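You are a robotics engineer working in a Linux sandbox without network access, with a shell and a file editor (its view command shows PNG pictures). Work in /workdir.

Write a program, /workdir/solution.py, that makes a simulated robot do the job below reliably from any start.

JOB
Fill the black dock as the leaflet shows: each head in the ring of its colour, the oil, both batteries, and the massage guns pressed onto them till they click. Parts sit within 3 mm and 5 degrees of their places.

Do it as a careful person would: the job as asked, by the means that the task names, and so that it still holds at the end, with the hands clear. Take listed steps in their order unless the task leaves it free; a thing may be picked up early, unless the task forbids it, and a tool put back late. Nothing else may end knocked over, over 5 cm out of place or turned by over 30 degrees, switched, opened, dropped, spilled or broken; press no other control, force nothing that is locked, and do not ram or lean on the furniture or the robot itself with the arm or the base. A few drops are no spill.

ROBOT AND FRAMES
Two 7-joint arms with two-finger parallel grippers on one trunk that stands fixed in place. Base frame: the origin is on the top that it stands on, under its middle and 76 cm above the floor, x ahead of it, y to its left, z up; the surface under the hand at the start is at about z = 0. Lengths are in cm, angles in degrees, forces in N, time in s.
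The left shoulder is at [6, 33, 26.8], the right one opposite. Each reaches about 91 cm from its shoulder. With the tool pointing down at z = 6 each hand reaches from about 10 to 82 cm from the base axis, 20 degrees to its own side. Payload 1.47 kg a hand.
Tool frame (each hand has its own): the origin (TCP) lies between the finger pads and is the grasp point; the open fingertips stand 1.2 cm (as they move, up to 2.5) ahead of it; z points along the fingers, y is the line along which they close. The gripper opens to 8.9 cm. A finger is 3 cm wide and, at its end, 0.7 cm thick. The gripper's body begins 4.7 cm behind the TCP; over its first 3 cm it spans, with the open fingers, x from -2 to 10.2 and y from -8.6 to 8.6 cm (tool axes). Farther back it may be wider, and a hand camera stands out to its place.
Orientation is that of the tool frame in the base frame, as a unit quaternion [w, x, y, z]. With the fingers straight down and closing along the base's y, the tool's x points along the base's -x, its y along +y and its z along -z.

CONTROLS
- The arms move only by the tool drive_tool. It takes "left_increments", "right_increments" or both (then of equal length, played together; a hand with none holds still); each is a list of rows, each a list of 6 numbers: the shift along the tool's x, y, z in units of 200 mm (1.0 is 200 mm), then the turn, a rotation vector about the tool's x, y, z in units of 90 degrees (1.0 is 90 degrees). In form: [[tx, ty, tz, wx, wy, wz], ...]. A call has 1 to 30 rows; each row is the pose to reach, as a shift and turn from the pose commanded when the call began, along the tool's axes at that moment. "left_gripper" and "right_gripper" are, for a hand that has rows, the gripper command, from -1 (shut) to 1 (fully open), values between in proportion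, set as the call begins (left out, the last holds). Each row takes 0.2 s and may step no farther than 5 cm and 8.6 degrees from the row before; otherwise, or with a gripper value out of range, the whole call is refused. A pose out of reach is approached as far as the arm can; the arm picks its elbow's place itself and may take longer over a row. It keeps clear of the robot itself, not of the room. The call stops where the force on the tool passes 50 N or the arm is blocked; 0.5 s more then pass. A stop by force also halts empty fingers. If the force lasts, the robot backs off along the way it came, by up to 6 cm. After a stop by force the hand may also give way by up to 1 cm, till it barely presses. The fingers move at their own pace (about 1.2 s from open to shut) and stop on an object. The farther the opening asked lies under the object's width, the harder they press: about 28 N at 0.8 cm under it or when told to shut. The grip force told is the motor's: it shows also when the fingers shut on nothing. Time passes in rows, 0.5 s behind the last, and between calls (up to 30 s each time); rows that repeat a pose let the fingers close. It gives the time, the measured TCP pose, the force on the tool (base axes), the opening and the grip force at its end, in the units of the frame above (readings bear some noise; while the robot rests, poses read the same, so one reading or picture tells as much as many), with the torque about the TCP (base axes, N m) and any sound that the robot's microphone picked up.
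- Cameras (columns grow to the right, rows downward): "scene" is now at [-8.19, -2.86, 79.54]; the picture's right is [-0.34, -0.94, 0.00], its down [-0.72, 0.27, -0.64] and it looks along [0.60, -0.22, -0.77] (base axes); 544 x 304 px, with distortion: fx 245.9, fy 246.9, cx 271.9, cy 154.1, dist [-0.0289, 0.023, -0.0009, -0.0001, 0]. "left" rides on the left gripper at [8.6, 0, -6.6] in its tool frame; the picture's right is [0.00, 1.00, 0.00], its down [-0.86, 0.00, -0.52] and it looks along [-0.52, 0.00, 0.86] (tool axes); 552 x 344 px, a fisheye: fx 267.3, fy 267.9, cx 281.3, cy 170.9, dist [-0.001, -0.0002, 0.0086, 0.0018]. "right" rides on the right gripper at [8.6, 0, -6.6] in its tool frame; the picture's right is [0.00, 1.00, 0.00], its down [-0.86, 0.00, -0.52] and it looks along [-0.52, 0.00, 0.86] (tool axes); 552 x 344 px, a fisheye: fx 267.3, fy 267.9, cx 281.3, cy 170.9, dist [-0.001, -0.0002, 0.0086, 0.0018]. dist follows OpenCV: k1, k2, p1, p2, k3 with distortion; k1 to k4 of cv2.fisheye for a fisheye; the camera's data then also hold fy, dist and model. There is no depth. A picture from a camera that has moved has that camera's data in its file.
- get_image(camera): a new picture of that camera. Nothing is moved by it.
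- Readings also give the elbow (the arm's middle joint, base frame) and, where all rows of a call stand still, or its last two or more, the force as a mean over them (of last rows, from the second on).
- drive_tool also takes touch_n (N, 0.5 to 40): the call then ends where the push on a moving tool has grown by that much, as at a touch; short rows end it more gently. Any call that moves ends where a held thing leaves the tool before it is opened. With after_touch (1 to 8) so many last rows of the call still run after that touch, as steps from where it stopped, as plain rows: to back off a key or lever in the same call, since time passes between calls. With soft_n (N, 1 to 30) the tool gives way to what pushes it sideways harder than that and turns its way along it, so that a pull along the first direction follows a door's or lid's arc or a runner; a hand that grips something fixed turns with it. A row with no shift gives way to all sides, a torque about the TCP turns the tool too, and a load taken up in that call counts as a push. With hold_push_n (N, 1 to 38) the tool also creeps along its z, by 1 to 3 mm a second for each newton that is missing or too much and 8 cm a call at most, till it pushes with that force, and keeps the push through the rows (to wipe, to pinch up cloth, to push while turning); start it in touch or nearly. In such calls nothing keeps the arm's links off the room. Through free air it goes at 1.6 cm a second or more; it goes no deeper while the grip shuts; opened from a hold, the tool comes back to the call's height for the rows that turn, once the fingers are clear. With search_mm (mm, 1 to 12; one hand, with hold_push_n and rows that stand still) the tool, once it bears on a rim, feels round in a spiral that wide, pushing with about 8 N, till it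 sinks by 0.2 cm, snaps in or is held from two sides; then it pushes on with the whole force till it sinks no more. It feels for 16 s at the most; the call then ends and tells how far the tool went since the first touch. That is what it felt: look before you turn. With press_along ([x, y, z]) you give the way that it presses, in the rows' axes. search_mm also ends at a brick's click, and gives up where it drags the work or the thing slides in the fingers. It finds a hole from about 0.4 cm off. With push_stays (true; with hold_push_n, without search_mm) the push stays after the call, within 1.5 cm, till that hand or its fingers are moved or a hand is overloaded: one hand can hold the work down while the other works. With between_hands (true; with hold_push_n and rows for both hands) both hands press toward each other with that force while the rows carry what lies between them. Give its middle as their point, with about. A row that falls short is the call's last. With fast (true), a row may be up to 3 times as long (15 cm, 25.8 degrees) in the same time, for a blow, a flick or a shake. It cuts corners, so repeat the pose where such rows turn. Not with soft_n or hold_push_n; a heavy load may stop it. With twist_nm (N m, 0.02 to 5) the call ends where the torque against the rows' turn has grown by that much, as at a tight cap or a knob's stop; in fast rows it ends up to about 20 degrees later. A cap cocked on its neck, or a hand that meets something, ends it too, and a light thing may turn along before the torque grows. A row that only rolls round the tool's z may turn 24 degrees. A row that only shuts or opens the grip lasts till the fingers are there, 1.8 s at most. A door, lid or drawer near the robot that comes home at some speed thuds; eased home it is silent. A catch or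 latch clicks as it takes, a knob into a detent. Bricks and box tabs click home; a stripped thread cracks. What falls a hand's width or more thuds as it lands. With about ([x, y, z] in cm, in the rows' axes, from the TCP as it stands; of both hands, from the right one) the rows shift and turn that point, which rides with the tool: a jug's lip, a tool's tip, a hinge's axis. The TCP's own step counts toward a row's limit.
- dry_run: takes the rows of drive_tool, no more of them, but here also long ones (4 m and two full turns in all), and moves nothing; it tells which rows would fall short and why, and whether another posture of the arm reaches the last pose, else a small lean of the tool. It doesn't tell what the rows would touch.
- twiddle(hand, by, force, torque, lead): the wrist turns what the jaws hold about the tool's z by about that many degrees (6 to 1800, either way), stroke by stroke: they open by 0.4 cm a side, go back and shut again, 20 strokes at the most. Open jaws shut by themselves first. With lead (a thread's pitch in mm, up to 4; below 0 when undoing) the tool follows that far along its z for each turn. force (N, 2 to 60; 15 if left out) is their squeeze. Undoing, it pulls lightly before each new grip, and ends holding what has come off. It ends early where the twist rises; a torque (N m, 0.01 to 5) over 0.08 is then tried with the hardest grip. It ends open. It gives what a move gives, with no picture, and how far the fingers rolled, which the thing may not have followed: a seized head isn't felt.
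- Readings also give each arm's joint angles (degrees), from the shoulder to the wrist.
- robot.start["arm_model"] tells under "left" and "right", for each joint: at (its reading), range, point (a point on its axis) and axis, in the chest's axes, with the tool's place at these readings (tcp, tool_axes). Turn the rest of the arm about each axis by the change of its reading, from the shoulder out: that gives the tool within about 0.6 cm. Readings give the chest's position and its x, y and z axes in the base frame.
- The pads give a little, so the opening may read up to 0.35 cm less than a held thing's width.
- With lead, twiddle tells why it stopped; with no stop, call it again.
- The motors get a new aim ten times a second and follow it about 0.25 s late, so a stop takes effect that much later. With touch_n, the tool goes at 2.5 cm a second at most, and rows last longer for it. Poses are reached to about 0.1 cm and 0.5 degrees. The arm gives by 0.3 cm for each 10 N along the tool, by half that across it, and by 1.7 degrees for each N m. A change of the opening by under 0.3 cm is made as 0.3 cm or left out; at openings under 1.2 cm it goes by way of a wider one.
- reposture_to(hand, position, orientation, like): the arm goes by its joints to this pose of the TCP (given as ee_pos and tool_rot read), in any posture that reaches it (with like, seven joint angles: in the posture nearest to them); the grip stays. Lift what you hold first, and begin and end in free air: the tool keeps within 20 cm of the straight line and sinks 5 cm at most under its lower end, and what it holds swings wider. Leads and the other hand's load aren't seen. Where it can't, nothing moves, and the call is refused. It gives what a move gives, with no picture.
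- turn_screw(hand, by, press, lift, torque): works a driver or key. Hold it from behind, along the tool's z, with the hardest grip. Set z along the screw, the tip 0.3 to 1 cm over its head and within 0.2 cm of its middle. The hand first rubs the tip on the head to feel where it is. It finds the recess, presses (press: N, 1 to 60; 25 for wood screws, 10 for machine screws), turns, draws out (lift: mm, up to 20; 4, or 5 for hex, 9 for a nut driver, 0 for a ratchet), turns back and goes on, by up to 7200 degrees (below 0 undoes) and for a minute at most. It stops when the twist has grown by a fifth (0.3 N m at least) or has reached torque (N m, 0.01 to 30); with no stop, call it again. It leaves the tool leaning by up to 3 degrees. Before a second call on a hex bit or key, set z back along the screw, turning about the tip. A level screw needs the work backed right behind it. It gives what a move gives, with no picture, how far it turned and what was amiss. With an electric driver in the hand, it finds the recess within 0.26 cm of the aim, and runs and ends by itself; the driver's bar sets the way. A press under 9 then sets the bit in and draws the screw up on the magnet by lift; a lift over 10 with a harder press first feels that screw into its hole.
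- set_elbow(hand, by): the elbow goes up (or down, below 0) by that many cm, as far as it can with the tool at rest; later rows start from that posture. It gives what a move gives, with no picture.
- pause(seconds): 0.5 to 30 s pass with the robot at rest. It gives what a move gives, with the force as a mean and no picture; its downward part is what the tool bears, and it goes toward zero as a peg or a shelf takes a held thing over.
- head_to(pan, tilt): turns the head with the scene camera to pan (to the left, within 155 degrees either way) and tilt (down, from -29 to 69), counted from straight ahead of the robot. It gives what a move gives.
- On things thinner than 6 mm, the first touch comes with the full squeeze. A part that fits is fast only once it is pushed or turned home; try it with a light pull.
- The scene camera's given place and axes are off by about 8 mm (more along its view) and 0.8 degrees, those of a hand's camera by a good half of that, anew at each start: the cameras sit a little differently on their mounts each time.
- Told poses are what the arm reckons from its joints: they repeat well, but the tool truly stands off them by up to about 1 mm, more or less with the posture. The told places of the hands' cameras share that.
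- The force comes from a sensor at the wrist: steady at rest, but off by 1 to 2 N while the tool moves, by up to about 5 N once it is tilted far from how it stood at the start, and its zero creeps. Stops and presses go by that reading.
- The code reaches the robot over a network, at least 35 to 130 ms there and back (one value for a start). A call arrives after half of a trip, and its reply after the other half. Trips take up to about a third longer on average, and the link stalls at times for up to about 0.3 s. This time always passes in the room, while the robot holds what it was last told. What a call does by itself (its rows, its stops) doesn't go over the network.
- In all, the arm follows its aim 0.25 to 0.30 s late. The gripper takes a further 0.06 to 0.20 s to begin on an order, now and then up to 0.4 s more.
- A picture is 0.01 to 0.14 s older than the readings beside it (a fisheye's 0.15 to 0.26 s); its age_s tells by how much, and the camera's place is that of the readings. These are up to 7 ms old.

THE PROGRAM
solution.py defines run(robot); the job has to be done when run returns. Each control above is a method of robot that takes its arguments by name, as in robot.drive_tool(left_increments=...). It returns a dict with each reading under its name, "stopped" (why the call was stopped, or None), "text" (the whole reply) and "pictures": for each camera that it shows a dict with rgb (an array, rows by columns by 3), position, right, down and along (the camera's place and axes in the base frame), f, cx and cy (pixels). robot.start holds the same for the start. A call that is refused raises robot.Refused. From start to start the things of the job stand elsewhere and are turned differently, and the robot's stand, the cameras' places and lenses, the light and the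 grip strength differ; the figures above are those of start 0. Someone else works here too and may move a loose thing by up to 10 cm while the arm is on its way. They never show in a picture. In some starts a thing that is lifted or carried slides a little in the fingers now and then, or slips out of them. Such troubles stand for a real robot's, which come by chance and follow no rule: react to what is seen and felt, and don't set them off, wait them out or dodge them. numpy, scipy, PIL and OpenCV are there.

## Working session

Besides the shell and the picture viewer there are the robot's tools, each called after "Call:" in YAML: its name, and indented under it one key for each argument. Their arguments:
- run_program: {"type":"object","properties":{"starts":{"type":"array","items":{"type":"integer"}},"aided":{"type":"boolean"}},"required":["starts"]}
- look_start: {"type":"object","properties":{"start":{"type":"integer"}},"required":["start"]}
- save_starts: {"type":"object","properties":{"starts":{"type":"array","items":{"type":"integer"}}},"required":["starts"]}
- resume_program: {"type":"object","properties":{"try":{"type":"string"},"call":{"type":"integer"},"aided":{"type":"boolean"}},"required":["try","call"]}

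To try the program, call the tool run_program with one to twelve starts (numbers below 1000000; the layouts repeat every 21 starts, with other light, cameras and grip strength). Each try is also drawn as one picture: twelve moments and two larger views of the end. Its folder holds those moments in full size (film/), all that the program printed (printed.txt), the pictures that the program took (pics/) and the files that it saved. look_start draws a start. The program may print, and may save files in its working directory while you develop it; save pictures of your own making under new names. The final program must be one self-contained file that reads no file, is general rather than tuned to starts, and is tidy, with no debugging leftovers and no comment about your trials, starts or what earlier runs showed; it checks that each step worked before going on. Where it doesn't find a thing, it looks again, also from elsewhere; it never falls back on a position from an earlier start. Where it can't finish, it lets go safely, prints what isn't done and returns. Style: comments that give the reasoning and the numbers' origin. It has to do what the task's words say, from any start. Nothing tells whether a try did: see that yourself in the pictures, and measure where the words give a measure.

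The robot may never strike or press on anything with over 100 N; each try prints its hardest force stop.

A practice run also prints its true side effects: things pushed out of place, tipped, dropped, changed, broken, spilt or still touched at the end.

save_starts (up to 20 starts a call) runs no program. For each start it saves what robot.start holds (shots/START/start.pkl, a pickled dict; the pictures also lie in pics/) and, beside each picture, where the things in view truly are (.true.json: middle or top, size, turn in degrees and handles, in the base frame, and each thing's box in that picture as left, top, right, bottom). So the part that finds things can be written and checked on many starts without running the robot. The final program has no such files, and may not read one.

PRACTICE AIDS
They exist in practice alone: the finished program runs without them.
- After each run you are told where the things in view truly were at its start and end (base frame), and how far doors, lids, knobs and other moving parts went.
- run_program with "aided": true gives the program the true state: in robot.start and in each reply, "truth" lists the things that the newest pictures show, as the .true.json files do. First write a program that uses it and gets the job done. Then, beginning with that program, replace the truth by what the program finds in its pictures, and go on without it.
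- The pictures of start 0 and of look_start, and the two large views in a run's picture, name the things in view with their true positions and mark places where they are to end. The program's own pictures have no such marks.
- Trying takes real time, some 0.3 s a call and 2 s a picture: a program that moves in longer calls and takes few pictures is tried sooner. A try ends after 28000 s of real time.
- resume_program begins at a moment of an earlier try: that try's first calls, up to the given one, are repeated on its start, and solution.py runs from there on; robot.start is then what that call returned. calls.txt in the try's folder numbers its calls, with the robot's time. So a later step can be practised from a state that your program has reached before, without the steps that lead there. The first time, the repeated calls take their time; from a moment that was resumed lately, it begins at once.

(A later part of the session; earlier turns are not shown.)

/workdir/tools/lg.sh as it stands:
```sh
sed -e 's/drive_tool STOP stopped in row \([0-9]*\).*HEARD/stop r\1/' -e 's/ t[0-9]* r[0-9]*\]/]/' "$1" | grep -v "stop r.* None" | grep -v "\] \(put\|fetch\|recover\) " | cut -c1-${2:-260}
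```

Call:
run_program:
  starts: [46,31,32,33,36,38]
  aided: true

```text
start 46: the program ran to its end; ended at 732 s after 313 calls; force stops 0; side effects: none; picture: runs/020_start46/film.png
truly, at the start (base frame, cm): massage gun dock middle [55.4, -18.3, 1.4], turned -1.0 degrees; ball massage head middle [66.7, -0.3, 3.9], turned 90.0 degrees; flat massage head middle [66.7, 15.7, 3.0], turned 90.0 degrees; bullet massage head middle [66.2, -39.4, 3.8], turned 92.0 degrees; fork massage head middle [63.9, 9.4, 3.6], turned 112.0 degrees; wedge massage head middle [66.8, -55.4, 3.6], turned 92.0 degrees; cushion massage head middle [65.9, -50.0, 3.5], turned -166.0 degrees; massage oil bottle middle [57.4, -37.1, 5.4], turned 92.0 degrees; gun battery middle [58.2, -58.1, 4.1], turned 92.0 degrees; gun battery middle [58.0, 18.1, 4.1], turned 90.0 degrees; massage gun middle [57.8, -47.6, 6.0], turned -178.0 degrees; massage gun middle [58.0, 7.6, 6.0], turned 0.0 degrees; massage gun dock leaflet middle [24.0, -12.0, 13.3], turned 93.0 degrees; right massage gun parts tray middle [62.0, 7.7, 1.0], turned 90.0 degrees; left massage gun parts tray middle [61.8, -47.6, 1.0], turned 92.0 degrees; table box left latch middle [36.3, 37.7, 11.9], turned to 148.0 degrees (shut 0.0, open 150.0)
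truly, at the end (base frame, cm): massage gun dock middle [55.3, -18.5, 1.4], turned -1.0 degrees; ball massage head middle [47.6, -25.5, 4.3], turned 115.0 degrees; flat massage head middle [55.1, -25.7, 3.4], turned -7.0 degrees; bullet massage head middle [62.7, -25.8, 4.2], turned 148.0 degrees; fork massage head middle [47.7, -19.6, 4.0], turned 178.0 degrees; wedge massage head middle [55.2, -19.9, 4.0], turned 179.0 degrees; cushion massage head middle [62.8, -20.0, 3.9], turned -115.0 degrees; massage oil bottle middle [55.5, -12.4, 5.8], turned 167.0 degrees; gun battery middle [62.9, -12.7, 4.5], turned 178.0 degrees; gun battery middle [47.9, -12.3, 4.5], turned 0.0 degrees; massage gun middle [47.9, -12.8, 11.9], turned -1.0 degrees; massage gun middle [62.9, -13.2, 11.9], turned -2.0 degrees; table box left latch middle [36.3, 37.7, 11.9], turned to 148.0 degrees (shut 0.0, open 150.0); storage box middle [36.0, 55.0, 8.0], turned 91.0 degrees; green t-shirt middle [58.7, 53.0, 3.0], its own corners (two of the hem, then the upper outer ends) [[66.4, 50.9, 0.2], [59.8, 55.9, 0.5], [59.9, 61.6, 0.1], [64.2, 44.1, 0.1]], the middle of its top edge [48.8, 55.5, 0.9], 18% lying open; left massage gun parts tray middle [61.7, -47.6, 1.0], turned 92.0 degrees
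truly, parts that move: table box left latch turns from 0 (shut) to 150 (open) degrees: 148 at the start, 148 to 148 on the way, 148 at the end
The dock is filled and both guns have clicked.
[c313 t732 r786] end

start 31: the program ran to its end; ended at 802 s after 346 calls; force stops 0; side effects: none; picture: runs/020_start31/film.png
truly, at the start (base frame, cm): massage gun dock middle [54.2, -18.4, 1.4], turned -3.0 degrees; ball massage head middle [67.6, 1.5, 3.9], turned 97.0 degrees; flat massage head middle [65.7, 17.4, 3.0], turned 97.0 degrees; bullet massage head middle [67.5, -45.8, 3.8], turned 84.0 degrees; fork massage head middle [66.6, 9.5, 3.6], turned 97.0 degrees; wedge massage head middle [65.7, -61.7, 3.6], turned 84.0 degrees; cushion massage head middle [66.6, -53.7, 3.5], turned 84.0 degrees; massage oil bottle middle [59.1, -42.2, 5.4], turned 84.0 degrees; gun battery middle [56.8, -63.1, 4.1], turned 84.0 degrees; gun battery middle [56.8, 18.7, 4.1], turned 97.0 degrees; massage gun middle [58.0, -52.7, 6.0], turned 174.0 degrees; massage gun middle [58.0, 8.3, 6.0], turned 7.0 degrees; massage gun dock leaflet middle [24.9, -15.5, 13.3], turned 98.0 degrees; left massage gun parts tray middle [61.9, -53.2, 1.0], turned 84.0 degrees; right massage gun parts tray middle [62.0, 8.9, 1.0], turned 97.0 degrees; table box left latch middle [36.3, 37.7, 11.9], turned to 148.0 degrees (shut 0.0, open 150.0)
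truly, at the end (base frame, cm): massage gun dock middle [54.2, -18.3, 1.4], turned -3.0 degrees; ball massage head middle [46.3, -25.0, 4.3], turned 98.0 degrees; flat massage head middle [53.8, -25.6, 3.4], turned 50.0 degrees; bullet massage head middle [61.3, -26.0, 4.2], turned 137.0 degrees; fork massage head middle [46.6, -19.3, 4.0], turned 177.0 degrees; wedge massage head middle [54.2, -19.7, 4.0], turned 176.0 degrees; cushion massage head middle [61.6, -20.1, 3.9], turned 107.0 degrees; massage oil bottle middle [54.6, -12.3, 5.8], turned 77.0 degrees; gun battery middle [62.0, -12.7, 4.5], turned 177.0 degrees; gun battery middle [47.0, -12.0, 4.5], turned -3.0 degrees; massage gun middle [47.0, -12.5, 11.9], turned -3.0 degrees; massage gun middle [62.0, -13.2, 11.9], turned -3.0 degrees; table box left latch middle [36.3, 37.7, 11.9], turned to 148.0 degrees (shut 0.0, open 150.0); storage box middle [36.0, 55.0, 8.0], turned 91.0 degrees; green t-shirt middle [58.7, 53.0, 3.0], its own corners (two of the hem, then the upper outer ends) [[66.4, 50.9, 0.2], [59.8, 55.9, 0.5], [59.9, 61.6, 0.1], [64.2, 44.1, 0.1]], the middle of its top edge [48.8, 55.5, 0.9], 18% lying open; left massage gun parts tray middle [61.9, -53.2, 1.0], turned 84.0 degrees
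truly, parts that move: table box left latch turns from 0 (shut) to 150 (open) degrees: 148 at the start, 148 to 148 on the way, 148 at the end
The dock is filled and both guns have clicked.
[c346 t802 r819] end

start 32: the program ran to its end; ended at 932 s after 389 calls; force stops 0; side effects: none; picture: runs/020_start32/film.png
truly, at the start (base frame, cm): massage gun dock middle [56.8, -20.0, 1.4], turned 178.0 degrees; ball massage head middle [66.0, -1.4, 3.9], turned 92.0 degrees; flat massage head middle [65.5, 14.5, 3.0], turned 92.0 degrees; bullet massage head middle [67.0, -44.1, 3.8], turned 88.0 degrees; fork massage head middle [65.8, 6.6, 3.6], turned 92.0 degrees; wedge massage head middle [66.4, -60.1, 3.6], turned 88.0 degrees; cushion massage head middle [66.2, -49.3, 3.5], turned 13.0 degrees; massage oil bottle middle [58.4, -41.2, 5.4], turned 88.0 degrees; gun battery middle [57.7, -62.1, 4.1], turned 88.0 degrees; gun battery middle [56.7, 16.6, 4.1], turned 92.0 degrees; massage gun middle [58.0, -51.7, 6.0], turned 178.0 degrees; massage gun middle [57.1, 6.1, 6.0], turned 2.0 degrees; right massage gun parts tray middle [61.1, 6.4, 1.0], turned 92.0 degrees; massage gun dock leaflet middle [23.3, -13.8, 13.3], turned 88.0 degrees; left massage gun parts tray middle [62.0, -51.9, 1.0], turned 88.0 degrees; tee shirt middle [16.4, -51.0, 2.2], its own corners (two of the hem, then the upper outer ends) [[-9.1, -39.6, 0.3], [-9.0, -55.9, 0.9], [25.4, -60.5, 3.5], [26.5, -40.3, 4.6]], the middle of its top edge [38.5, -51.4, 0.8], 34% lying open
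truly, at the end (base frame, cm): massage gun dock middle [56.9, -19.9, 1.4], turned 178.0 degrees; ball massage head middle [64.6, -13.1, 4.3], turned 90.0 degrees; flat massage head middle [57.2, -12.8, 3.4], turned 58.0 degrees; bullet massage head middle [49.7, -12.4, 4.2], turned 149.0 degrees; fork massage head middle [64.4, -18.8, 4.0], turned 176.0 degrees; wedge massage head middle [57.0, -18.5, 4.0], turned 177.0 degrees; cushion massage head middle [49.5, -18.2, 3.9], turned -10.0 degrees; massage oil bottle middle [56.7, -25.9, 5.8], turned 142.0 degrees; gun battery middle [64.2, -26.3, 4.5], turned 178.0 degrees; gun battery middle [49.1, -25.6, 4.5], turned -3.0 degrees; massage gun middle [64.2, -25.8, 11.9], turned 178.0 degrees; massage gun middle [49.2, -25.1, 11.9], turned 177.0 degrees; table box left latch middle [36.3, 37.7, 11.9], turned to 148.0 degrees (shut 0.0, open 150.0); storage box middle [36.0, 55.0, 8.0], turned 91.0 degrees; green t-shirt middle [58.7, 53.0, 3.0], its own corners (two of the hem, then the upper outer ends) [[66.4, 50.9, 0.2], [59.8, 55.9, 0.5], [59.9, 61.6, 0.1], [64.2, 44.1, 0.1]], the middle of its top edge [48.8, 55.5, 0.9], 18% lying open; left massage gun parts tray middle [62.0, -51.9, 1.0], turned 88.0 degrees
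truly, parts that move: table box left latch turns from 0 (shut) to 150 (open) degrees: 148 at the start, 148 to 148 on the way, 148 at the end
Looking again: stopped in row 6 (right hand): the held thing left the tool; the commanded pose is now the measured one
The dock is filled and both guns have clicked.
[c389 t932 r978] end

start 33: the program ran to its end; ended at 695 s after 306 calls; force stops 0; side effects: none; picture: runs/020_start33/film.png
truly, at the start (base frame, cm): massage gun dock middle [60.8, -25.6, 1.4], turned 83.0 degrees; ball massage head middle [65.5, -4.7, 3.9], turned 88.0 degrees; flat massage head middle [66.0, 11.3, 3.0], turned 88.0 degrees; bullet massage head middle [66.8, -46.9, 3.8], turned 95.0 degrees; fork massage head middle [65.8, 3.3, 3.6], turned 88.0 degrees; wedge massage head middle [68.2, -62.9, 3.6], turned 95.0 degrees; cushion massage head middle [65.2, -51.8, 3.5], turned 107.0 degrees; massage oil bottle middle [57.9, -45.0, 5.4], turned 95.0 degrees; gun battery middle [59.7, -66.0, 4.1], turned 95.0 degrees; gun battery middle [57.4, 14.0, 4.1], turned 88.0 degrees; massage gun middle [58.8, -55.5, 6.0], turned -175.0 degrees; massage gun middle [57.1, 3.5, 6.0], turned -2.0 degrees; shorts middle [16.1, -75.9, 1.0], its own corners (two of the hem, then the upper outer ends) [[42.3, -85.6, 0.2], [37.3, -62.5, 0.2], [-9.2, -68.8, 1.4], [-3.7, -88.6, 0.2]], the middle of its top edge [-7.2, -77.0, 0.6], 49% lying open; sports vest middle [18.0, -85.7, 3.7], its own corners (two of the hem, then the upper outer ends) [[38.6, -89.7, 0.2], [-4.3, -83.4, 0.9], [8.7, -86.5, 4.1], [31.2, -89.8, 4.0]], the middle of its top edge [20.4, -87.1, 7.2], 30% lying open; tee shirt middle [16.4, -56.0, 2.2], its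 own corners (two of the hem, then the upper outer ends) [[-9.1, -44.6, 0.3], [-9.0, -60.9, 0.9], [25.4, -65.5, 3.5], [26.5, -45.3, 4.6]], the middle of its top edge [38.5, -56.4, 0.8], 34% lying open; massage gun dock leaflet middle [27.2, -12.4, 13.3], turned 86.0 degrees
truly, at the end (base frame, cm): massage gun dock middle [60.7, -25.6, 1.4], turned 82.0 degrees; ball massage head middle [66.9, -34.1, 4.3], turned 55.0 degrees; flat massage head middle [67.9, -26.6, 3.4], turned 63.0 degrees; bullet massage head middle [69.0, -19.3, 4.2], turned 118.0 degrees; fork massage head middle [61.1, -33.2, 4.0], turned 82.0 degrees; wedge massage head middle [62.2, -25.8, 4.0], turned 82.0 degrees; cushion massage head middle [63.3, -18.4, 3.9], turned 76.0 degrees; massage oil bottle middle [54.9, -24.8, 5.8], turned 132.0 degrees; gun battery middle [55.8, -17.4, 4.5], turned -98.0 degrees; gun battery middle [53.8, -32.2, 4.5], turned 81.0 degrees; massage gun middle [54.3, -32.2, 11.9], turned 81.0 degrees; massage gun middle [56.3, -17.5, 11.9], turned 82.0 degrees; table box left latch middle [36.3, 32.7, 11.9], turned to 148.0 degrees (shut 0.0, open 150.0); storage box middle [36.0, 50.0, 8.0], turned 91.0 degrees; green t-shirt middle [58.7, 48.0, 3.0], its own corners (two of the hem, then the upper outer ends) [[66.4, 45.9, 0.2], [59.8, 50.9, 0.5], [59.9, 56.6, 0.1], [64.2, 39.1, 0.1]], the middle of its top edge [48.8, 50.5, 0.9], 18% lying open; table box right latch middle [35.7, 67.3, 11.9], turned to 148.0 degrees (shut 0.0, open 150.0)
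truly, parts that move: table box left latch turns from 0 (shut) to 150 (open) degrees: 148 at the start, 148 to 148 on the way, 148 at the end; table box right latch turns from 0 (shut) to 150 (open) degrees: 148 at the start, 148 to 148 on the way, 148 at the end
The dock is filled and both guns have clicked.
[c306 t694 r717] end

start 36: the program ran to its end; ended at 874 s after 399 calls; force stops 0; side effects: none; picture: runs/020_start36/film.png
truly, at the start (base frame, cm): massage gun dock middle [54.8, -20.5, 1.4], turned 93.0 degrees; ball massage head middle [65.5, 0.7, 3.9], turned 86.0 degrees; flat massage head middle [66.5, 16.7, 3.0], turned 86.0 degrees; bullet massage head middle [65.7, -42.2, 3.8], turned 93.0 degrees; fork massage head middle [63.6, 10.5, 3.6], turned 141.0 degrees; wedge massage head middle [66.6, -58.2, 3.6], turned 93.0 degrees; cushion massage head middle [65.1, -47.5, 3.5], turned 176.0 degrees; massage oil bottle middle [56.9, -40.0, 5.4], turned 93.0 degrees; gun battery middle [58.0, -61.0, 4.1], turned 93.0 degrees; gun battery middle [58.0, 19.6, 4.1], turned 86.0 degrees; massage gun middle [57.4, -50.5, 6.0], turned -177.0 degrees; massage gun middle [57.3, 9.2, 6.0], turned -4.0 degrees; massage gun dock leaflet middle [22.6, -7.8, 13.3], turned 108.0 degrees; right massage gun parts tray middle [61.3, 9.0, 1.0], turned 86.0 degrees; left massage gun parts tray middle [61.4, -50.4, 1.0], turned 93.0 degrees; tee shirt middle [16.4, -51.0, 2.2], its own corners (two of the hem, then the upper outer ends) [[-9.1, -39.6, 0.3], [-9.0, -55.9, 0.9], [25.4, -60.5, 3.5], [26.5, -40.3, 4.6]], the middle of its top edge [38.5, -51.4, 0.8], 34% lying open
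truly, at the end (base frame, cm): massage gun dock middle [54.1, -20.4, 1.4], turned 91.0 degrees; ball massage head middle [61.4, -27.7, 4.3], turned 61.0 degrees; flat massage head middle [61.3, -20.2, 3.4], turned 37.0 degrees; bullet massage head middle [61.1, -12.7, 4.2], turned 117.0 degrees; fork massage head middle [55.6, -27.8, 4.0], turned 91.0 degrees; wedge massage head middle [55.5, -20.3, 4.0], turned 91.0 degrees; cushion massage head middle [55.3, -12.8, 3.9], turned 153.0 degrees; massage oil bottle middle [48.1, -20.4, 5.8], turned 153.0 degrees; gun battery middle [47.8, -13.1, 4.5], turned -88.0 degrees; gun battery middle [48.2, -28.0, 4.5], turned 91.0 degrees; massage gun middle [48.7, -28.0, 11.9], turned 91.0 degrees; massage gun middle [48.3, -13.0, 11.9], turned 91.0 degrees; table box left latch middle [36.3, 37.7, 11.9], turned to 148.0 degrees (shut 0.0, open 150.0); storage box middle [36.0, 55.0, 8.0], turned 91.0 degrees; green t-shirt middle [58.7, 53.0, 3.0], its own corners (two of the hem, then the upper outer ends) [[66.4, 50.9, 0.2], [59.8, 55.9, 0.5], [59.9, 61.6, 0.1], [64.2, 44.1, 0.1]], the middle of its top edge [48.8, 55.5, 0.9], 18% lying open; left massage gun parts tray middle [61.4, -50.4, 1.0], turned 93.0 degrees
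truly, parts that move: table box left latch turns from 0 (shut) to 150 (open) degrees: 148 at the start, 148 to 148 on the way, 148 at the end
The dock is filled and both guns have clicked.
[c399 t874 r907] end

start 38: the program ran to its end; ended at 710 s after 306 calls; force stops 0; side effects: none; picture: runs/020_start38/film.png
truly, at the start (base frame, cm): massage gun dock middle [59.2, -26.0, 1.4], turned 95.0 degrees; ball massage head middle [66.8, -4.3, 3.9], turned 91.0 degrees; flat massage head middle [66.5, 11.7, 3.0], turned 91.0 degrees; bullet massage head middle [66.3, -49.7, 3.8], turned 88.0 degrees; fork massage head middle [66.7, 3.7, 3.6], turned 91.0 degrees; wedge massage head middle [65.6, -65.7, 3.6], turned 88.0 degrees; cushion massage head middle [66.0, -57.7, 3.5], turned 88.0 degrees; massage oil bottle middle [57.7, -46.7, 5.4], turned 88.0 degrees; gun battery middle [56.8, -67.7, 4.1], turned 88.0 degrees; gun battery middle [57.7, 13.9, 4.1], turned 91.0 degrees; massage gun middle [57.3, -57.2, 6.0], turned 178.0 degrees; massage gun middle [58.0, 3.4, 6.0], turned 1.0 degrees; massage gun dock leaflet middle [27.6, -16.5, 13.3], turned 96.0 degrees; right massage gun parts tray middle [62.0, 3.6, 1.0], turned 91.0 degrees; left massage gun parts tray middle [61.3, -57.5, 1.0], turned 88.0 degrees; tee shirt middle [16.4, -56.0, 2.2], its own corners (two of the hem, then the upper outer ends) [[-9.1, -44.6, 0.3], [-9.0, -60.9, 0.9], [25.4, -65.5, 3.5], [26.5, -45.3, 4.6]], the middle of its top edge [38.5, -56.4, 0.8], 34% lying open
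truly, at the end (base frame, cm): massage gun dock middle [59.4, -26.0, 1.4], turned 94.0 degrees; ball massage head middle [67.2, -32.9, 4.3], turned 75.0 degrees; flat massage head middle [66.6, -25.4, 3.4], turned 51.0 degrees; bullet massage head middle [66.2, -18.0, 4.2], turned 120.0 degrees; fork massage head middle [61.4, -33.3, 4.0], turned 95.0 degrees; wedge massage head middle [60.9, -25.9, 4.0], turned 92.0 degrees; cushion massage head middle [60.4, -18.3, 3.9], turned 124.0 degrees; massage oil bottle middle [53.5, -26.3, 5.8], turned 131.0 degrees; gun battery middle [53.0, -18.9, 4.5], turned -86.0 degrees; gun battery middle [54.0, -33.8, 4.5], turned -86.0 degrees; massage gun middle [54.5, -33.8, 11.9], turned 94.0 degrees; massage gun middle [53.5, -18.9, 11.9], turned 93.0 degrees; table box left latch middle [36.3, 32.7, 11.9], turned to 148.0 degrees (shut 0.0, open 150.0); storage box middle [36.0, 50.0, 8.0], turned 91.0 degrees; green t-shirt middle [58.7, 48.0, 3.0], its own corners (two of the hem, then the upper outer ends) [[66.4, 45.9, 0.2], [59.8, 50.9, 0.5], [59.9, 56.6, 0.1], [64.2, 39.1, 0.1]], the middle of its top edge [48.8, 50.5, 0.9], 18% lying open; table box right latch middle [35.7, 67.3, 11.9], turned to 148.0 degrees (shut 0.0, open 150.0)
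truly, parts that move: table box left latch turns from 0 (shut) to 150 (open) degrees: 148 at the start, 148 to 148 on the way, 148 at the end; table box right latch turns from 0 (shut) to 150 (open) degrees: 148 at the start, 148 to 148 on the way, 148 at the end
The dock is filled and both guns have clicked.
[c306 t710 r729] end
```

```bash
cd /workdir; ls runs/020_start36 | grep -v "^p_"; sh tools/lg.sh runs/020_start36/log.txt 210 | sed -n '/lower r oil/,$p' | head -150
```

```text
calls.txt
film
film.png
log.txt
pics
printed.txt
solution.py
[c179] lower r oil [ 48.8 -20.7   6.9] y-163 l0 c0.95 q[ 21.   6.  -5. 131.   1.  43.  -1.]
[c181]  feel left 1.88 F [ 0.1 -0.3 -0.5] off [-0.01 -0.03  1.88]
[c182]    SEARCH time: 436.4 left_ee_pos: [44.98, 40.01, 35.97] left_tool_rot: [0.001, 1.0, -0.001, 0.001] left_wrist_force: [0.0, -0.4, 0.2] left_mean force: [-0.04, -0.5, 0.24] left_wrist_torque: [0.05, 0.0, 
[c186]  check [43] LOST wedge 0.04/1 d0.21 a4.0 err[ 0.55 -0.06 -0.02] y5 t0/0 | LOST fork 0.03/1 d0.16 a6.3 err[ 1.01 -0.11  0.11] y8 t0/0 | LOST oil 0.16/1 d0.47 a0.4 err[0.68 0.15 0.07] y-0 t0/0
[c186] survey r 
[c195]  search [44, 45, 46] [ 49. -21.   3.] not:  hunches []
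      found oil 0.74 [ 48.02 -20.34   5.78] yaw 94 tilt 0 err[ 0.02  0.06 -0.02] y0 t0/0 
      found fork 0.57 [ 55.66 -27.75   4.08] yaw 90 tilt 0 err[-0.04  0.05  0.08] y-1 t0/0 
      found wedge 0.61 [ 55.48 -20.3    4.25] yaw 90 tilt 0 err[-0.02 -0.    0.25] y-1 t0/0 
[c195]  check [44, 45, 46] dock 0.82/3 d0.81 a1.3 err[-0.03  0.11  0.02] y0 t0/0 | cushion 0.80/2 d0.56 a1.0 err[ 0.1   0.04 -0.05] y-0 t0/0 | bullet 0.98/3 d0.53 a1.1 err[0.12 0.04 0.02] y-0 t0/0 | flat 0.83/3
[c195] take r wedge [ 55.5 -20.3   6.6] y-180 l0 c1.09 q[ 37.  -3. -15. 119.   4.  62. -76.]
[c198]  check [47] dock 0.85/1 d0.03 a0.0 err[-0.01  0.09  0.02] y0 t0/0 | cushion 0.85/1 d0.08 a0.6  | bullet 1.00/1 d0.10 a0.2  | flat 0.93/1 d0.58 a0.0  | ball 0.99/1 d0.05 a0.6  | oil 0.83/1 d0.01 a0.9  | f
[c200]  feel left -0.05 F [ 0.2 -0.6  0.5] off [ 0.08  0.02 -0.05]
[c204]  hold 48 wedge ['0.68', '0.69', '0.35', '0.88', '0.30'] d [-0.28 -0.03  0.19] rot [ 0. -0. -0.] w4.16 err[0.   0.05 0.04] y0 t0/1
[c207]  hold 49 wedge ['0.86', '0.85', '0.49', '0.86', '0.34'] d [-0.01  0.02  0.02] rot [ 0. -0. -0.] w4.16 err[ 0.01 -0.    0.02] y0 t0/1
[c207]  check [49] dock 0.82/1 d0.03 a0.0 err[-0.03  0.09  0.02] y0 t0/0 | cushion 0.82/1 d0.05 a0.3  | bullet 1.00/1 d0.05 a0.2  | flat 0.60/1 d0.69 a0.3  | ball 1.00/1 d0.05 a0.3  | fork 0.98/1 d0.01 a0.1 
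[c207] lower r wedge [ 55.8 -20.3   6.6] y-179 l0 c0.87 q[ 34.  18. -21. 116.   9.  47.   7.]
[c209]  feel left 0.33 F [ 0.2 -0.2  0.9] off [0.01 0.   0.33]
[c213]  check [50] dock 0.75/1 d0.00 a0.0 err[-0.03  0.09  0.02] y0 t0/0 | cushion 0.91/1 d0.06 a0.3  | bullet 1.00/1 d0.07 a0.0  | flat 0.74/1 d0.54 a0.4  | ball 1.00/1 d0.04 a0.2  | oil 0.83/1 d0.01 a0.5  | f
[c213] take r fork [ 55.7 -27.8   7. ] y-180 l0 c1.10 q[ 34.  15. -21. 115.   7.  51.   8.]
[c216]  check [51] dock 0.86/1 d0.06 a0.0 err[0.04 0.1  0.02] y0 t0/0 | cushion 0.74/1 d0.13 a0.3  | bullet 0.97/1 d0.14 a0.1  | flat 0.91/1 d0.12 a0.3  | ball 1.00/1 d0.07 a0.4  | fork 0.86/1 d0.07 a0.4 err[0.
[c218]  feel left 0.02 F [ 0.2 -0.3  0.2] off [ 0.07 -0.03  0.02]
[c222]  hold 52 fork ['0.89', '0.89', '0.90', '0.90', '0.90'] d [-0.05  0.    0.07] rot [ 0. -0.  0.] w4.32 err[-0.05  0.03 -0.06] y-0 t0/1
[c225]  hold 53 fork ['0.89', '0.89', '0.88', '0.88', '0.14'] d [-0.04  0.01  0.02] rot [ 0. -0.  0.] w4.32 err[-0.07 -0.08 -0.1 ] y0 t0/1
[c225]  check [53] dock 0.82/1 d0.03 a0.1 err[0.02 0.08 0.02] y0 t0/0 | cushion 0.76/1 d0.07 a0.1  | bullet 1.00/1 d0.08 a0.3  | flat 0.96/1 d0.11 a0.1  | ball 1.00/1 d0.09 a0.6  | wedge 0.82/1 d0.08 a0.6 
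[c225] lower r fork [ 55.7 -27.8   7. ] y-179 l0 c0.86 q[ 28.  15. -22. 120.   8.  46.  -1.]
[c227]  feel left 0.23 F [ 0.1 -0.4  0.8] off [ 0.03 -0.02  0.23]
[c231]  check [54] dock 0.85/1 d0.02 a0.0 err[0.04 0.08 0.02] y0 t0/0 | cushion 0.78/1 d0.07 a0.2  | bullet 1.00/1 d0.08 a0.1  | flat 0.86/1 d0.07 a0.1  | ball 1.00/1 d0.05 a0.2  | wedge 0.90/1 d0.09 a0.4  | fo
[c231] take r oil [ 48.  -20.3   6.9] y-162 l0 c1.60 q[ 27.  12. -22. 118.   6.  50.   1.]
[c234]  check [55] oil 0.86/1 d0.06 a1.3 err[ 0.06  0.01 -0.02] y-0 t0/0 | wedge 0.83/1 d0.11 a2.7  | fork 1.00/1 d0.06 a0.2 
[c236]  feel left -0.05 F [ 0.2 -0.3  0.4] off [-0.01 -0.06 -0.05]
[c240]  hold 56 oil ['0.76', '0.77', '0.77', '0.77', '0.77'] d [-0.    0.03 -0.04] rot [ 0. -0. -0.] w3.28 err[-0.03 -0.   -0.02] y0 t0/0
[c243]  hold 57 oil ['0.73', '0.73', '0.74', '0.74', '0.74'] d [-0.01 -0.03 -0.01] rot [ 0. -0. -0.] w3.28 err[ 0.05 -0.02 -0.03] y0 t0/0
[c243]  check [57] wedge 0.86/1 d0.12 a1.9  | fork 0.85/1 d0.09 a0.1 
[c243] lower r oil [ 48.1 -20.4   6.9] y-164 l0 c0.95 q[ 32.   5. -16. 133.   2.  42.  -1.]
[c245]  feel left 0.29 F [ 0.3 -0.7  0.7] off [-0.03  0.05  0.29]
[c249]  check [58] wedge 0.88/1 d0.10 a1.9  | fork 0.96/1 d0.06 a0.2  | oil 0.87/1 d0.05 a0.6 err[ 0.08 -0.01 -0.06] y0 t0/0
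[c249] take r battery [ 57.9 -60.9   6. ] y94 l0 c1.60 q[ 32.   1. -15. 132.   0.  47.   1.]
[c252]  check [59] battery 0.61/1 d0.05 a1.7 err[-0.02  0.06 -0.09] y-1 t0/0 | gun 0.97/1 d0.15 a0.4  | tray 0.75/1 d0.34 a0.1 
[c254]  feel left -0.01 F [-0.1 -0.2  0.5] off [ 0.05  0.04 -0.01]
[c258]  hold 60 battery ['0.58', '0.57', '0.46', '0.58', '0.73'] d [-0.01  0.04 -0.07] rot [ 0.3 -1.8  0.1] w4.00 err[-0.03  0.12  0.08] y-1 t2/1
[c259]    elbow [ -1.  36. -34.  96.  23.  56.  45.] [ -8.  33. -25.  96.  17.  54.  49.]
[c263]  hold 61 battery ['0.28', '0.87', '0.90', '0.88', '0.89'] d [0.03 0.   0.68] rot [ 0. -0. -0.] w4.00 err[ 0.08  0.01 -0.03] y0 t0/1
[c263]  check [61] cushion 0.86/1 d0.01 a0.4  | bullet 1.00/1 d0.03 a0.3  | flat 0.98/1 d0.06 a0.2 
[c266]  hold 62 battery ['0.82', '0.38', '0.87', '0.83', '0.48'] d [ 0.03  0.   -0.06] rot [ 0.  0. -0.] w4.00 err[ 0.01  0.02 -0.  ] y0 t0/2
[c266]  check [62] cushion 0.83/1 d0.04 a0.6  | bullet 1.00/1 d0.02 a0.4  | flat 1.00/1 d0.05 a0.2 
[c266] lower r battery [ 48.  -13.1   6.9] y-89 l2 c0.94 q[ 20.   8.   5. 129.   2.  42. -67.]
[c268]  feel left 0.40 F [ 0.1 -0.8 -1.3] off [-0.05 -0.03  0.4 ]
[c272]  check [63] cushion 0.87/1 d0.04 a0.3  | bullet 1.00/1 d0.02 a0.1  | flat 0.91/1 d0.02 a0.1  | oil 0.77/1 d0.11 a0.3  | battery 0.87/1 d0.07 a0.8 err[ 0.08  0.14 -0.11] y-1 t0/0
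[c272] go_home r 
[c275] calibrate l 
[c280]    elbow [ 42.  39.  36.  76. -61.  65.  37.] [ 48.  37.  26.  76. -55.  62.  35.]
[c284]    elbow [ 21.  36.  36.  81. -29.  47.  16.] [ 28.  34.  27.  82. -21.  45.  12.]
[c287]  mount [-0.12  0.13 -0.43] [-0.02  0.1  -0.  ] ['0.42', '0.41', '0.42', '0.81', '0.88', '0.83'] err[-0.08  0.    0.02] y0 t0/0
[c287] take l battery [58.1 20.   5.9] y86 l15 c1.60 q[24. 38. 22. 68. -6. 58. 39.]
[c290]  check [67] battery 0.74/1 d0.37 a0.0 err[-0.16 -0.16 -0.09] y-0 t0/0 | tray 0.82/1 d0.23 a0.1  | gun 0.87/1 d0.32 a0.1 
[c291]    elbow [-22.  21.  31. 113.   6.  48. -91.] [-22.  21.  31. 113.   6.  48. -91.]
[c291] take l battery [57.9 19.7  5.9] y86 l15 c1.60 q[-22.  21.  31. 113.   6.  48. -91.]
[c294]  check [68] battery 0.91/1 d0.04 a0.1 err[-0.17 -0.12 -0.09] y-0 t0/0 | tray 0.78/1 d0.04 a0.2  | gun 0.84/1 d0.04 a0.2 
[c296]  feel left 0.03 F [-0.4 -0.1  0.5] off [-0.03  0.03  0.02]
[c300]  hold 69 battery ['0.74', '0.74', '0.80', '0.76', '0.79'] d [0.02 0.09 0.1 ] rot [ 0. -0.  0.] w4.00 err[-0.08 -0.13 -0.11] y-0 t0/0
[c301]    elbow [-19.  24.  30. 114.   4.  44. -88.] [  2.  21.   8. 113.  16.  46. -96.]
[c304]  hold 70 battery ['0.80', '0.79', '0.79', '0.80', '0.79'] d [ 0.02  0.01 -0.08] rot [0. 0. 0.] w4.00 err[-0.09 -0.19  0.01] y0 t0/0
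[c304]  check [70] flat 1.00/1 d0.09 a0.2  | ball 1.00/1 d0.12 a0.3  | fork 0.99/1 d0.15 a0.1 
[c304] lower l battery [ 48.3 -27.7   6.4] y91 l15 c0.87 q[ 45.  54.  15.  61.  -4.  53. -35.]
[c306]  feel left 0.33 F [-0.7 -0.3  1.1] off [ 0.   -0.04  0.33]
[c310]  check [71] dock 0.85/1 d0.13 a0.1 err[-0.17 -0.09  0.02] y-0 t0/0 | flat 0.95/1 d0.16 a0.1  | ball 1.00/1 d0.17 a0.1  | fork 0.94/1 d0.18 a0.2  | oil 0.59/1 d0.12 a0.2  | battery 0.83/1 d0.07 a0.2 err[-
[c310] go_home l 
[c312] take r gun [ 57.5 -51.    8.7] y-88 l15 c1.60 q[-17.  -6.  -2. 102.  -0.  84. -19.]
[c316]  check [72] gun 0.84/1 d0.04 a0.5 err[ 0.16  0.01 -0.05] y-0 t0/0 | tray 0.62/1 d0.07 a0.0 
[c318]  feel left -0.06 F [ 0.  -0.5  0.7] off [ 0.05 -0.04 -0.05]
[c322]  hold 73 gun ['0.72', '0.72', '0.21', '0.49', '0.28'] d [ 0.09  0.06 -0.16] rot [ 0. -0.  0.] w4.96 err[0.1  0.11 0.07] y-0 t0/1
[c325]  hold 74 gun ['0.62', '0.62', '0.17', '0.32', '0.22'] d [ 0.01 -0.04 -0.05] rot [0. 0. 0.] w4.96 err[ 0.05 -0.05  0.09] y-0 t0/1
[c325]  check [74] cushion 0.76/1 d0.28 a0.2  | oil 0.71/1 d0.36 a0.7  | battery 0.70/1 d0.31 a0.3  | battery 0.97/1 d0.33 a1.0 err[ 0.02 -0.   -0.17] y1 t0/0
[c325] lower r gun [ 47.8 -28.1  14.4] y-179 l15 c1.40 q[  1.   6.   6. 116.   1.  73.   5.]
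[c327]  feel left 0.54 F [ 1.2 -0.7 -1.3] off [0.09 0.02 0.54]
[c331]  check [75] cushion 0.86/1 d0.26 a0.1  | oil 0.60/1 d0.33 a0.6  | battery 0.75/1 d0.28 a0.2  | gun 0.88/1 d0.22 a0.2 err[ 0.02  0.05 -0.01] y-0 t0/0
[c331] take r gun [41.8 12.2  8.3] y-120 l15 c1.60 q[  1.   7.   5. 109.   1.  79.   5.]
[c334]  check [76] gun 0.92/1 d0.35 a0.2 err[-0.    0.17 -0.05] y0 t0/0
[c336]  feel left -0.02 F [ 0.4 -0.6  0.4] off [ 0.   -0.07 -0.  ]
[c340]  hold 77 gun ['1.00', '1.00', '1.00', '1.00', '1.00'] d [ 0.08  0.04 -0.03] rot [0. 0. 0.] w4.96 err[0.1  0.1  0.07] y0 t0/0
[c344]  hold 78 gun ['0.97', '0.97', '0.95', '0.97', '0.11'] d [-0.04  0.08  0.01] rot [0. 0. 0.] w4.96 err[-0.09  0.21  0.04] y-0 t0/0
[c344]  check [78] fork 0.86/1 d0.23 a0.5  | oil 0.83/1 d0.34 a0.1  | battery 0.87/1 d0.30 a2.0 err[-0.03  0.19 -0.04] y-2 t0/0 | gun 0.96/1 d0.29 a0.6 
[c344] lower r gun [ 47.9 -13.2  14.6] y1 l15 c1.40 q[   2.   -7.   25.  136.   -5.   37. -150.]
[c346]  feel left 0.50 F [ 0.1  1.7 -1.6] off [0.07 0.04 0.5 ]
[c350]  check [79] dock 0.54/1 d0.29 a0.0 err[-0.07  0.18  0.02] y-0 t0/0 | flat 0.88/1 d0.26 a0.1  | wedge 0.91/1 d0.25 a0.6  | fork 0.90/1 d0.25 a0.4  | oil 0.72/1 d0.33 a0.0  | gun 0.90/1 d0.27 a0.5  | gun 0
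[c350] press r 9
[c355]  check [80] cushion 0.75/1 d0.07 a0.2  | bullet 1.00/1 d0.07 a0.0  | flat 0.87/1 d0.08 a0.1  | wedge 0.90/1 d0.09 a0.2  | oil 0.96/1 d0.04 a0.1  | gun 0.86/1 d0.23 a0.4 err[-0.15  0.12 -0.07] y-0 t0/0
[c357]  feel left 0.77 F [ 0.1 -0.2  1.1] off [ 0.03 -0.01  0.77]
[c358]    press F [-0.9 -0.4  5.9] [ 48.02 -12.78  19.98]
[c359]    press F [-1.3 -0.5 10.6] [ 48.04 -12.78  19.97]
[c360]    press F [-1.  -0.6 15.6] [ 48.   -12.75  19.96]
[c361]    press F [-0.9 -0.3 20.3] [ 48.04 -12.76  19.94]
[c362]    drive_tool STOP None HEARD snap F [-0.8 -0.3 22.6] w 0.0 [ 47.91 -12.8   19.84]
[c362]    press F [-0.8 -0.3 22.6] [ 47.91 -12.8   19.84]
[c363]    press F [-0.2 -0.3  0.4] [ 47.52 -13.06  23.45]
[c365]    elbow [-18.  -3.  43. 118.   2.  64. 114.] [-18.  -3.  43. 118.   2.  64. 114.]
[c365] press r 10
[c367]    elbow [-18.  -3.  43. 118.   2.  64. 114.] [-18.  -3.  43. 118.   2.  64. 114.]
[c370]  check [81] cushion 0.76/1 d0.13 a0.1  | flat 0.94/1 d0.12 a0.0  | ball 0.95/1 d0.09 a0.0  | fork 0.85/1 d0.13 a0.8  | gun 0.95/1 d0.23 a0.5 err[-0.07  0.1   0.03] y-0 t0/0
[c372]  feel left 0.77 F [-0.5 -0.2  1.4] off [0.05 0.07 0.77]
[c373]    press F [-0.4 -0.5  5.3] [ 48.19 -27.71  19.98]
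[c374]    press F [-0.9 -0.4 10.1] [ 48.28 -27.78  19.97]
[c375]    press F [-1.  -0.4 15. ] [ 48.32 -27.74  19.96]
[c376]    press F [-1.4 -0.5 19.4] [ 48.35 -27.72  19.96]
[c377]    press F [-0.5 -0.4 23.8] [ 48.28 -27.74  19.94]
[c378]    press F [-0.8 -0.3 26.8] [ 48.3  -27.74  19.94]
[c379]    drive_tool STOP None HEARD snap F [-2.6 -0.7 33.2] w 0.0 [ 48.26 -27.72  19.84]
[c379]    press F [-2.6 -0.7 33.2] [ 48.26 -27.72  19.84]
[c380]    press F [-0.2 -0.5  0.3] [ 47.67 -27.85  22.9 ]
[c382]    elbow [-24. -11.  29. 127.   6.  63.  92.] [-24. -11.  29. 127.   6.  63.  92.]
[c382] inspect r 
[c383]    elbow [-24. -11.  29. 127.   6.  63.  92.] [-24. -11.  29. 127.   6.  63.  92.]
[c387]    elbow [-20.   9.  32. 110. -10.  62.  81.] [-20.   9.  32. 110. -10.  62.  81.]
[c391]    elbow [-13. -12.  28. 137.  11.  30.  -8.] [-13. -12.  28. 137.  11.  30.  -8.]
[c394]  check [82, 83, 84] dock 0.79/2 d0.05 a0.0 err[-0.05  0.14  0.02] y-0 t0/0 | cushion 0.79/3 d0.11 a0.0 err[ 0.1   0.07 -0.03] y0 t0/0 | bullet 0.93/3 d0.14 a0.0 err[0.12 0.03 0.06] y0 t0/0 | flat 0.65/3 
[c395]    elbow [ -7.   8.  28. 110.  -0.  62. -74.] [ -7.   8.  28. 110.  -0.  62. -74.]
[c395] go_home r 
[c396]    elbow [ -7.   8.  28. 110.  -0.  62. -74.] [ -7.   8.  28. 110.  -0.  62. -74.]
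The dock is filled and both guns have clicked.
[c399] end
```

```bash
cd /workdir; grep -n -B12 -A1 "SEARCH" runs/020_start36/log.txt | cut -c1-330; grep -c SEARCH runs/020*/log.txt; sed -n '178,186p' runs/020_start36/calls.txt; cat tools/slides.py; python tools/slides.py 020
```

```text
112-[c167 t394 r427]  check [39] dock 0.80/1 d0.12 a0.0 err[0.06 0.07 0.02] y-1 t0/0 | oil 0.74/1 d0.02 a0.3  | cushion 0.64/1 d0.19 a0.0  | fork 0.96/1 d0.13 a0.9  | bullet 0.97/1 d0.18 a0.1  | flat 0.87/1 d0.16 a0.1  | ball 0.99/1 d0.14 a0.2 err[0.06 0.05 0.02] y-0 t0/0
113-[c167 t394 r427] fetch r oil
114-[c167 t394 r428] take r oil [ 56.8 -40.    6.5] y134 l0 c1.51 q[ 15.  24. -11. 101.   5.  55.  -0.]
115-[c170 t400 r432]  check [40] oil 0.71/1 d0.08 a1.6 err[-0.    0.02 -0.03] y0 t0/0 | gun 0.97/1 d0.10 a0.1  | ball 1.00/1 d0.05 a0.1 
116-[c172 t406 r435]  feel left -0.04 F [ 0.1 -0.1  0.6] off [ 0.04  0.05 -0.04]
117-[c176 t412 r442]  hold 41 oil ['0.71', '0.71', '0.64', '0.70', '0.67'] d [ 0.01  0.03 -0.04] rot [ 0. -0. -0.] w3.28 err[-0.07  0.09 -0.06] y-0 t0/0
118-[c176 t412 r442] put r 
119-[c179 t417 r448]  hold 42 oil ['0.76', '0.76', '0.76', '0.76', '0.75'] d [ 0.03 -0.    0.04] rot [-0.  0. -0.] w3.28 err[-0.03  0.05 -0.04] y-0 t0/0
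120-[c179 t417 r448]  check [42] wedge 0.87/1 d0.18 a1.9  | fork 0.86/1 d0.06 a0.9 
121-[c179 t417 r448] lower r oil [ 48.8 -20.7   6.9] y-163 l0 c0.95 q[ 21.   6.  -5. 131.   1.  43.  -1.]
122-[c181 t424 r454]    drive_tool STOP stopped in row 19 (right hand): the force on the tool changed by as much as was asked; the commanded pose now lies on the row's line, as far along as the tool got HEARD None F [ 0.1 -0.3 -0.5] w 3.28 [ 48.82 -20.69   8.52]
123-[c181 t424 r454]  feel left 1.88 F [ 0.1 -0.3 -0.5] off [-0.01 -0.03  1.88]
124:[c182 t436 r473]    SEARCH time: 436.4 left_ee_pos: [44.98, 40.01, 35.97] left_tool_rot: [0.001, 1.0, -0.001, 0.001] left_wrist_force: [0.0, -0.4, 0.2] left_mean force: [-0.04, -0.5, 0.24] left_wrist_torque: [0.05, 0.0, 0.01] left_width: 8.88 left_finger_force: 0.0 left_joint angles: [-6.9, -15.8, -2.8, 111.6, -0.7, 84.0, -9
125-[c186 t441 r478]  check [43] LOST wedge 0.04/1 d0.21 a4.0 err[ 0.55 -0.06 -0.02] y5 t0/0 | LOST fork 0.03/1 d0.16 a6.3 err[ 1.01 -0.11  0.11] y8 t0/0 | LOST oil 0.16/1 d0.47 a0.4 err[0.68 0.15 0.07] y-0 t0/0
runs/020_start31/log.txt:1
runs/020_start32/log.txt:1
runs/020_start33/log.txt:1
runs/020_start36/log.txt:1
runs/020_start38/log.txt:1
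runs/020_start46/log.txt:3
178 417.3 s pause
179 417.4 s get_image
180 419.2 s drive_tool
181 423.6 s drive_tool
182 436.4 s drive_tool
183 438.5 s drive_tool
184 440.3 s drive_tool
185 441.4 s pause
186 441.4 s get_image
exec(open('/workdir/tools/dev.py').read())
for d in sorted(glob.glob('/workdir/runs/%s*'%sys.argv[1])):
    prev=None; out=[]
    for f in sorted(glob.glob(d+'/p_*.pkl'))[:150]:
        D=pickle.load(open(f,'rb'))
        if not D.get('load') or not D['truth']: prev=None; continue
        c=apply(D['tool']@D['hold'],SHAPES[D['load']].centre)
        tr=[u for u in D['truth'] if kind_of(u['name'])==D['load']]
        if not tr: continue
        u=min(tr,key=lambda u:np.linalg.norm(np.array(u['centre'])-c))
        p=apply(inverse(D['tool']),np.array(u['centre']))
        ref=prev if prev is not None else apply(D['hold'],SHAPES[D['load']].centre)
        if np.linalg.norm(p-ref)>.28: out.append('%s %s %s %s'%(f[-7:-4],D['load'],'lift' if prev is None else 'carry',(D['tool'][:3,:3]@(p-ref)).round(1)))
        prev=p
    print(d[13:],*out,sep=' | ')
/020_start31
/020_start32
/020_start33
/020_start36 | 048 wedge lift [-0.3 -0.  -0.2] | 061 battery carry [-0.  -0.1 -0.6]
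/020_start38 | 048 battery carry [-0.1 -0.  -0.4]
/020_start46
```

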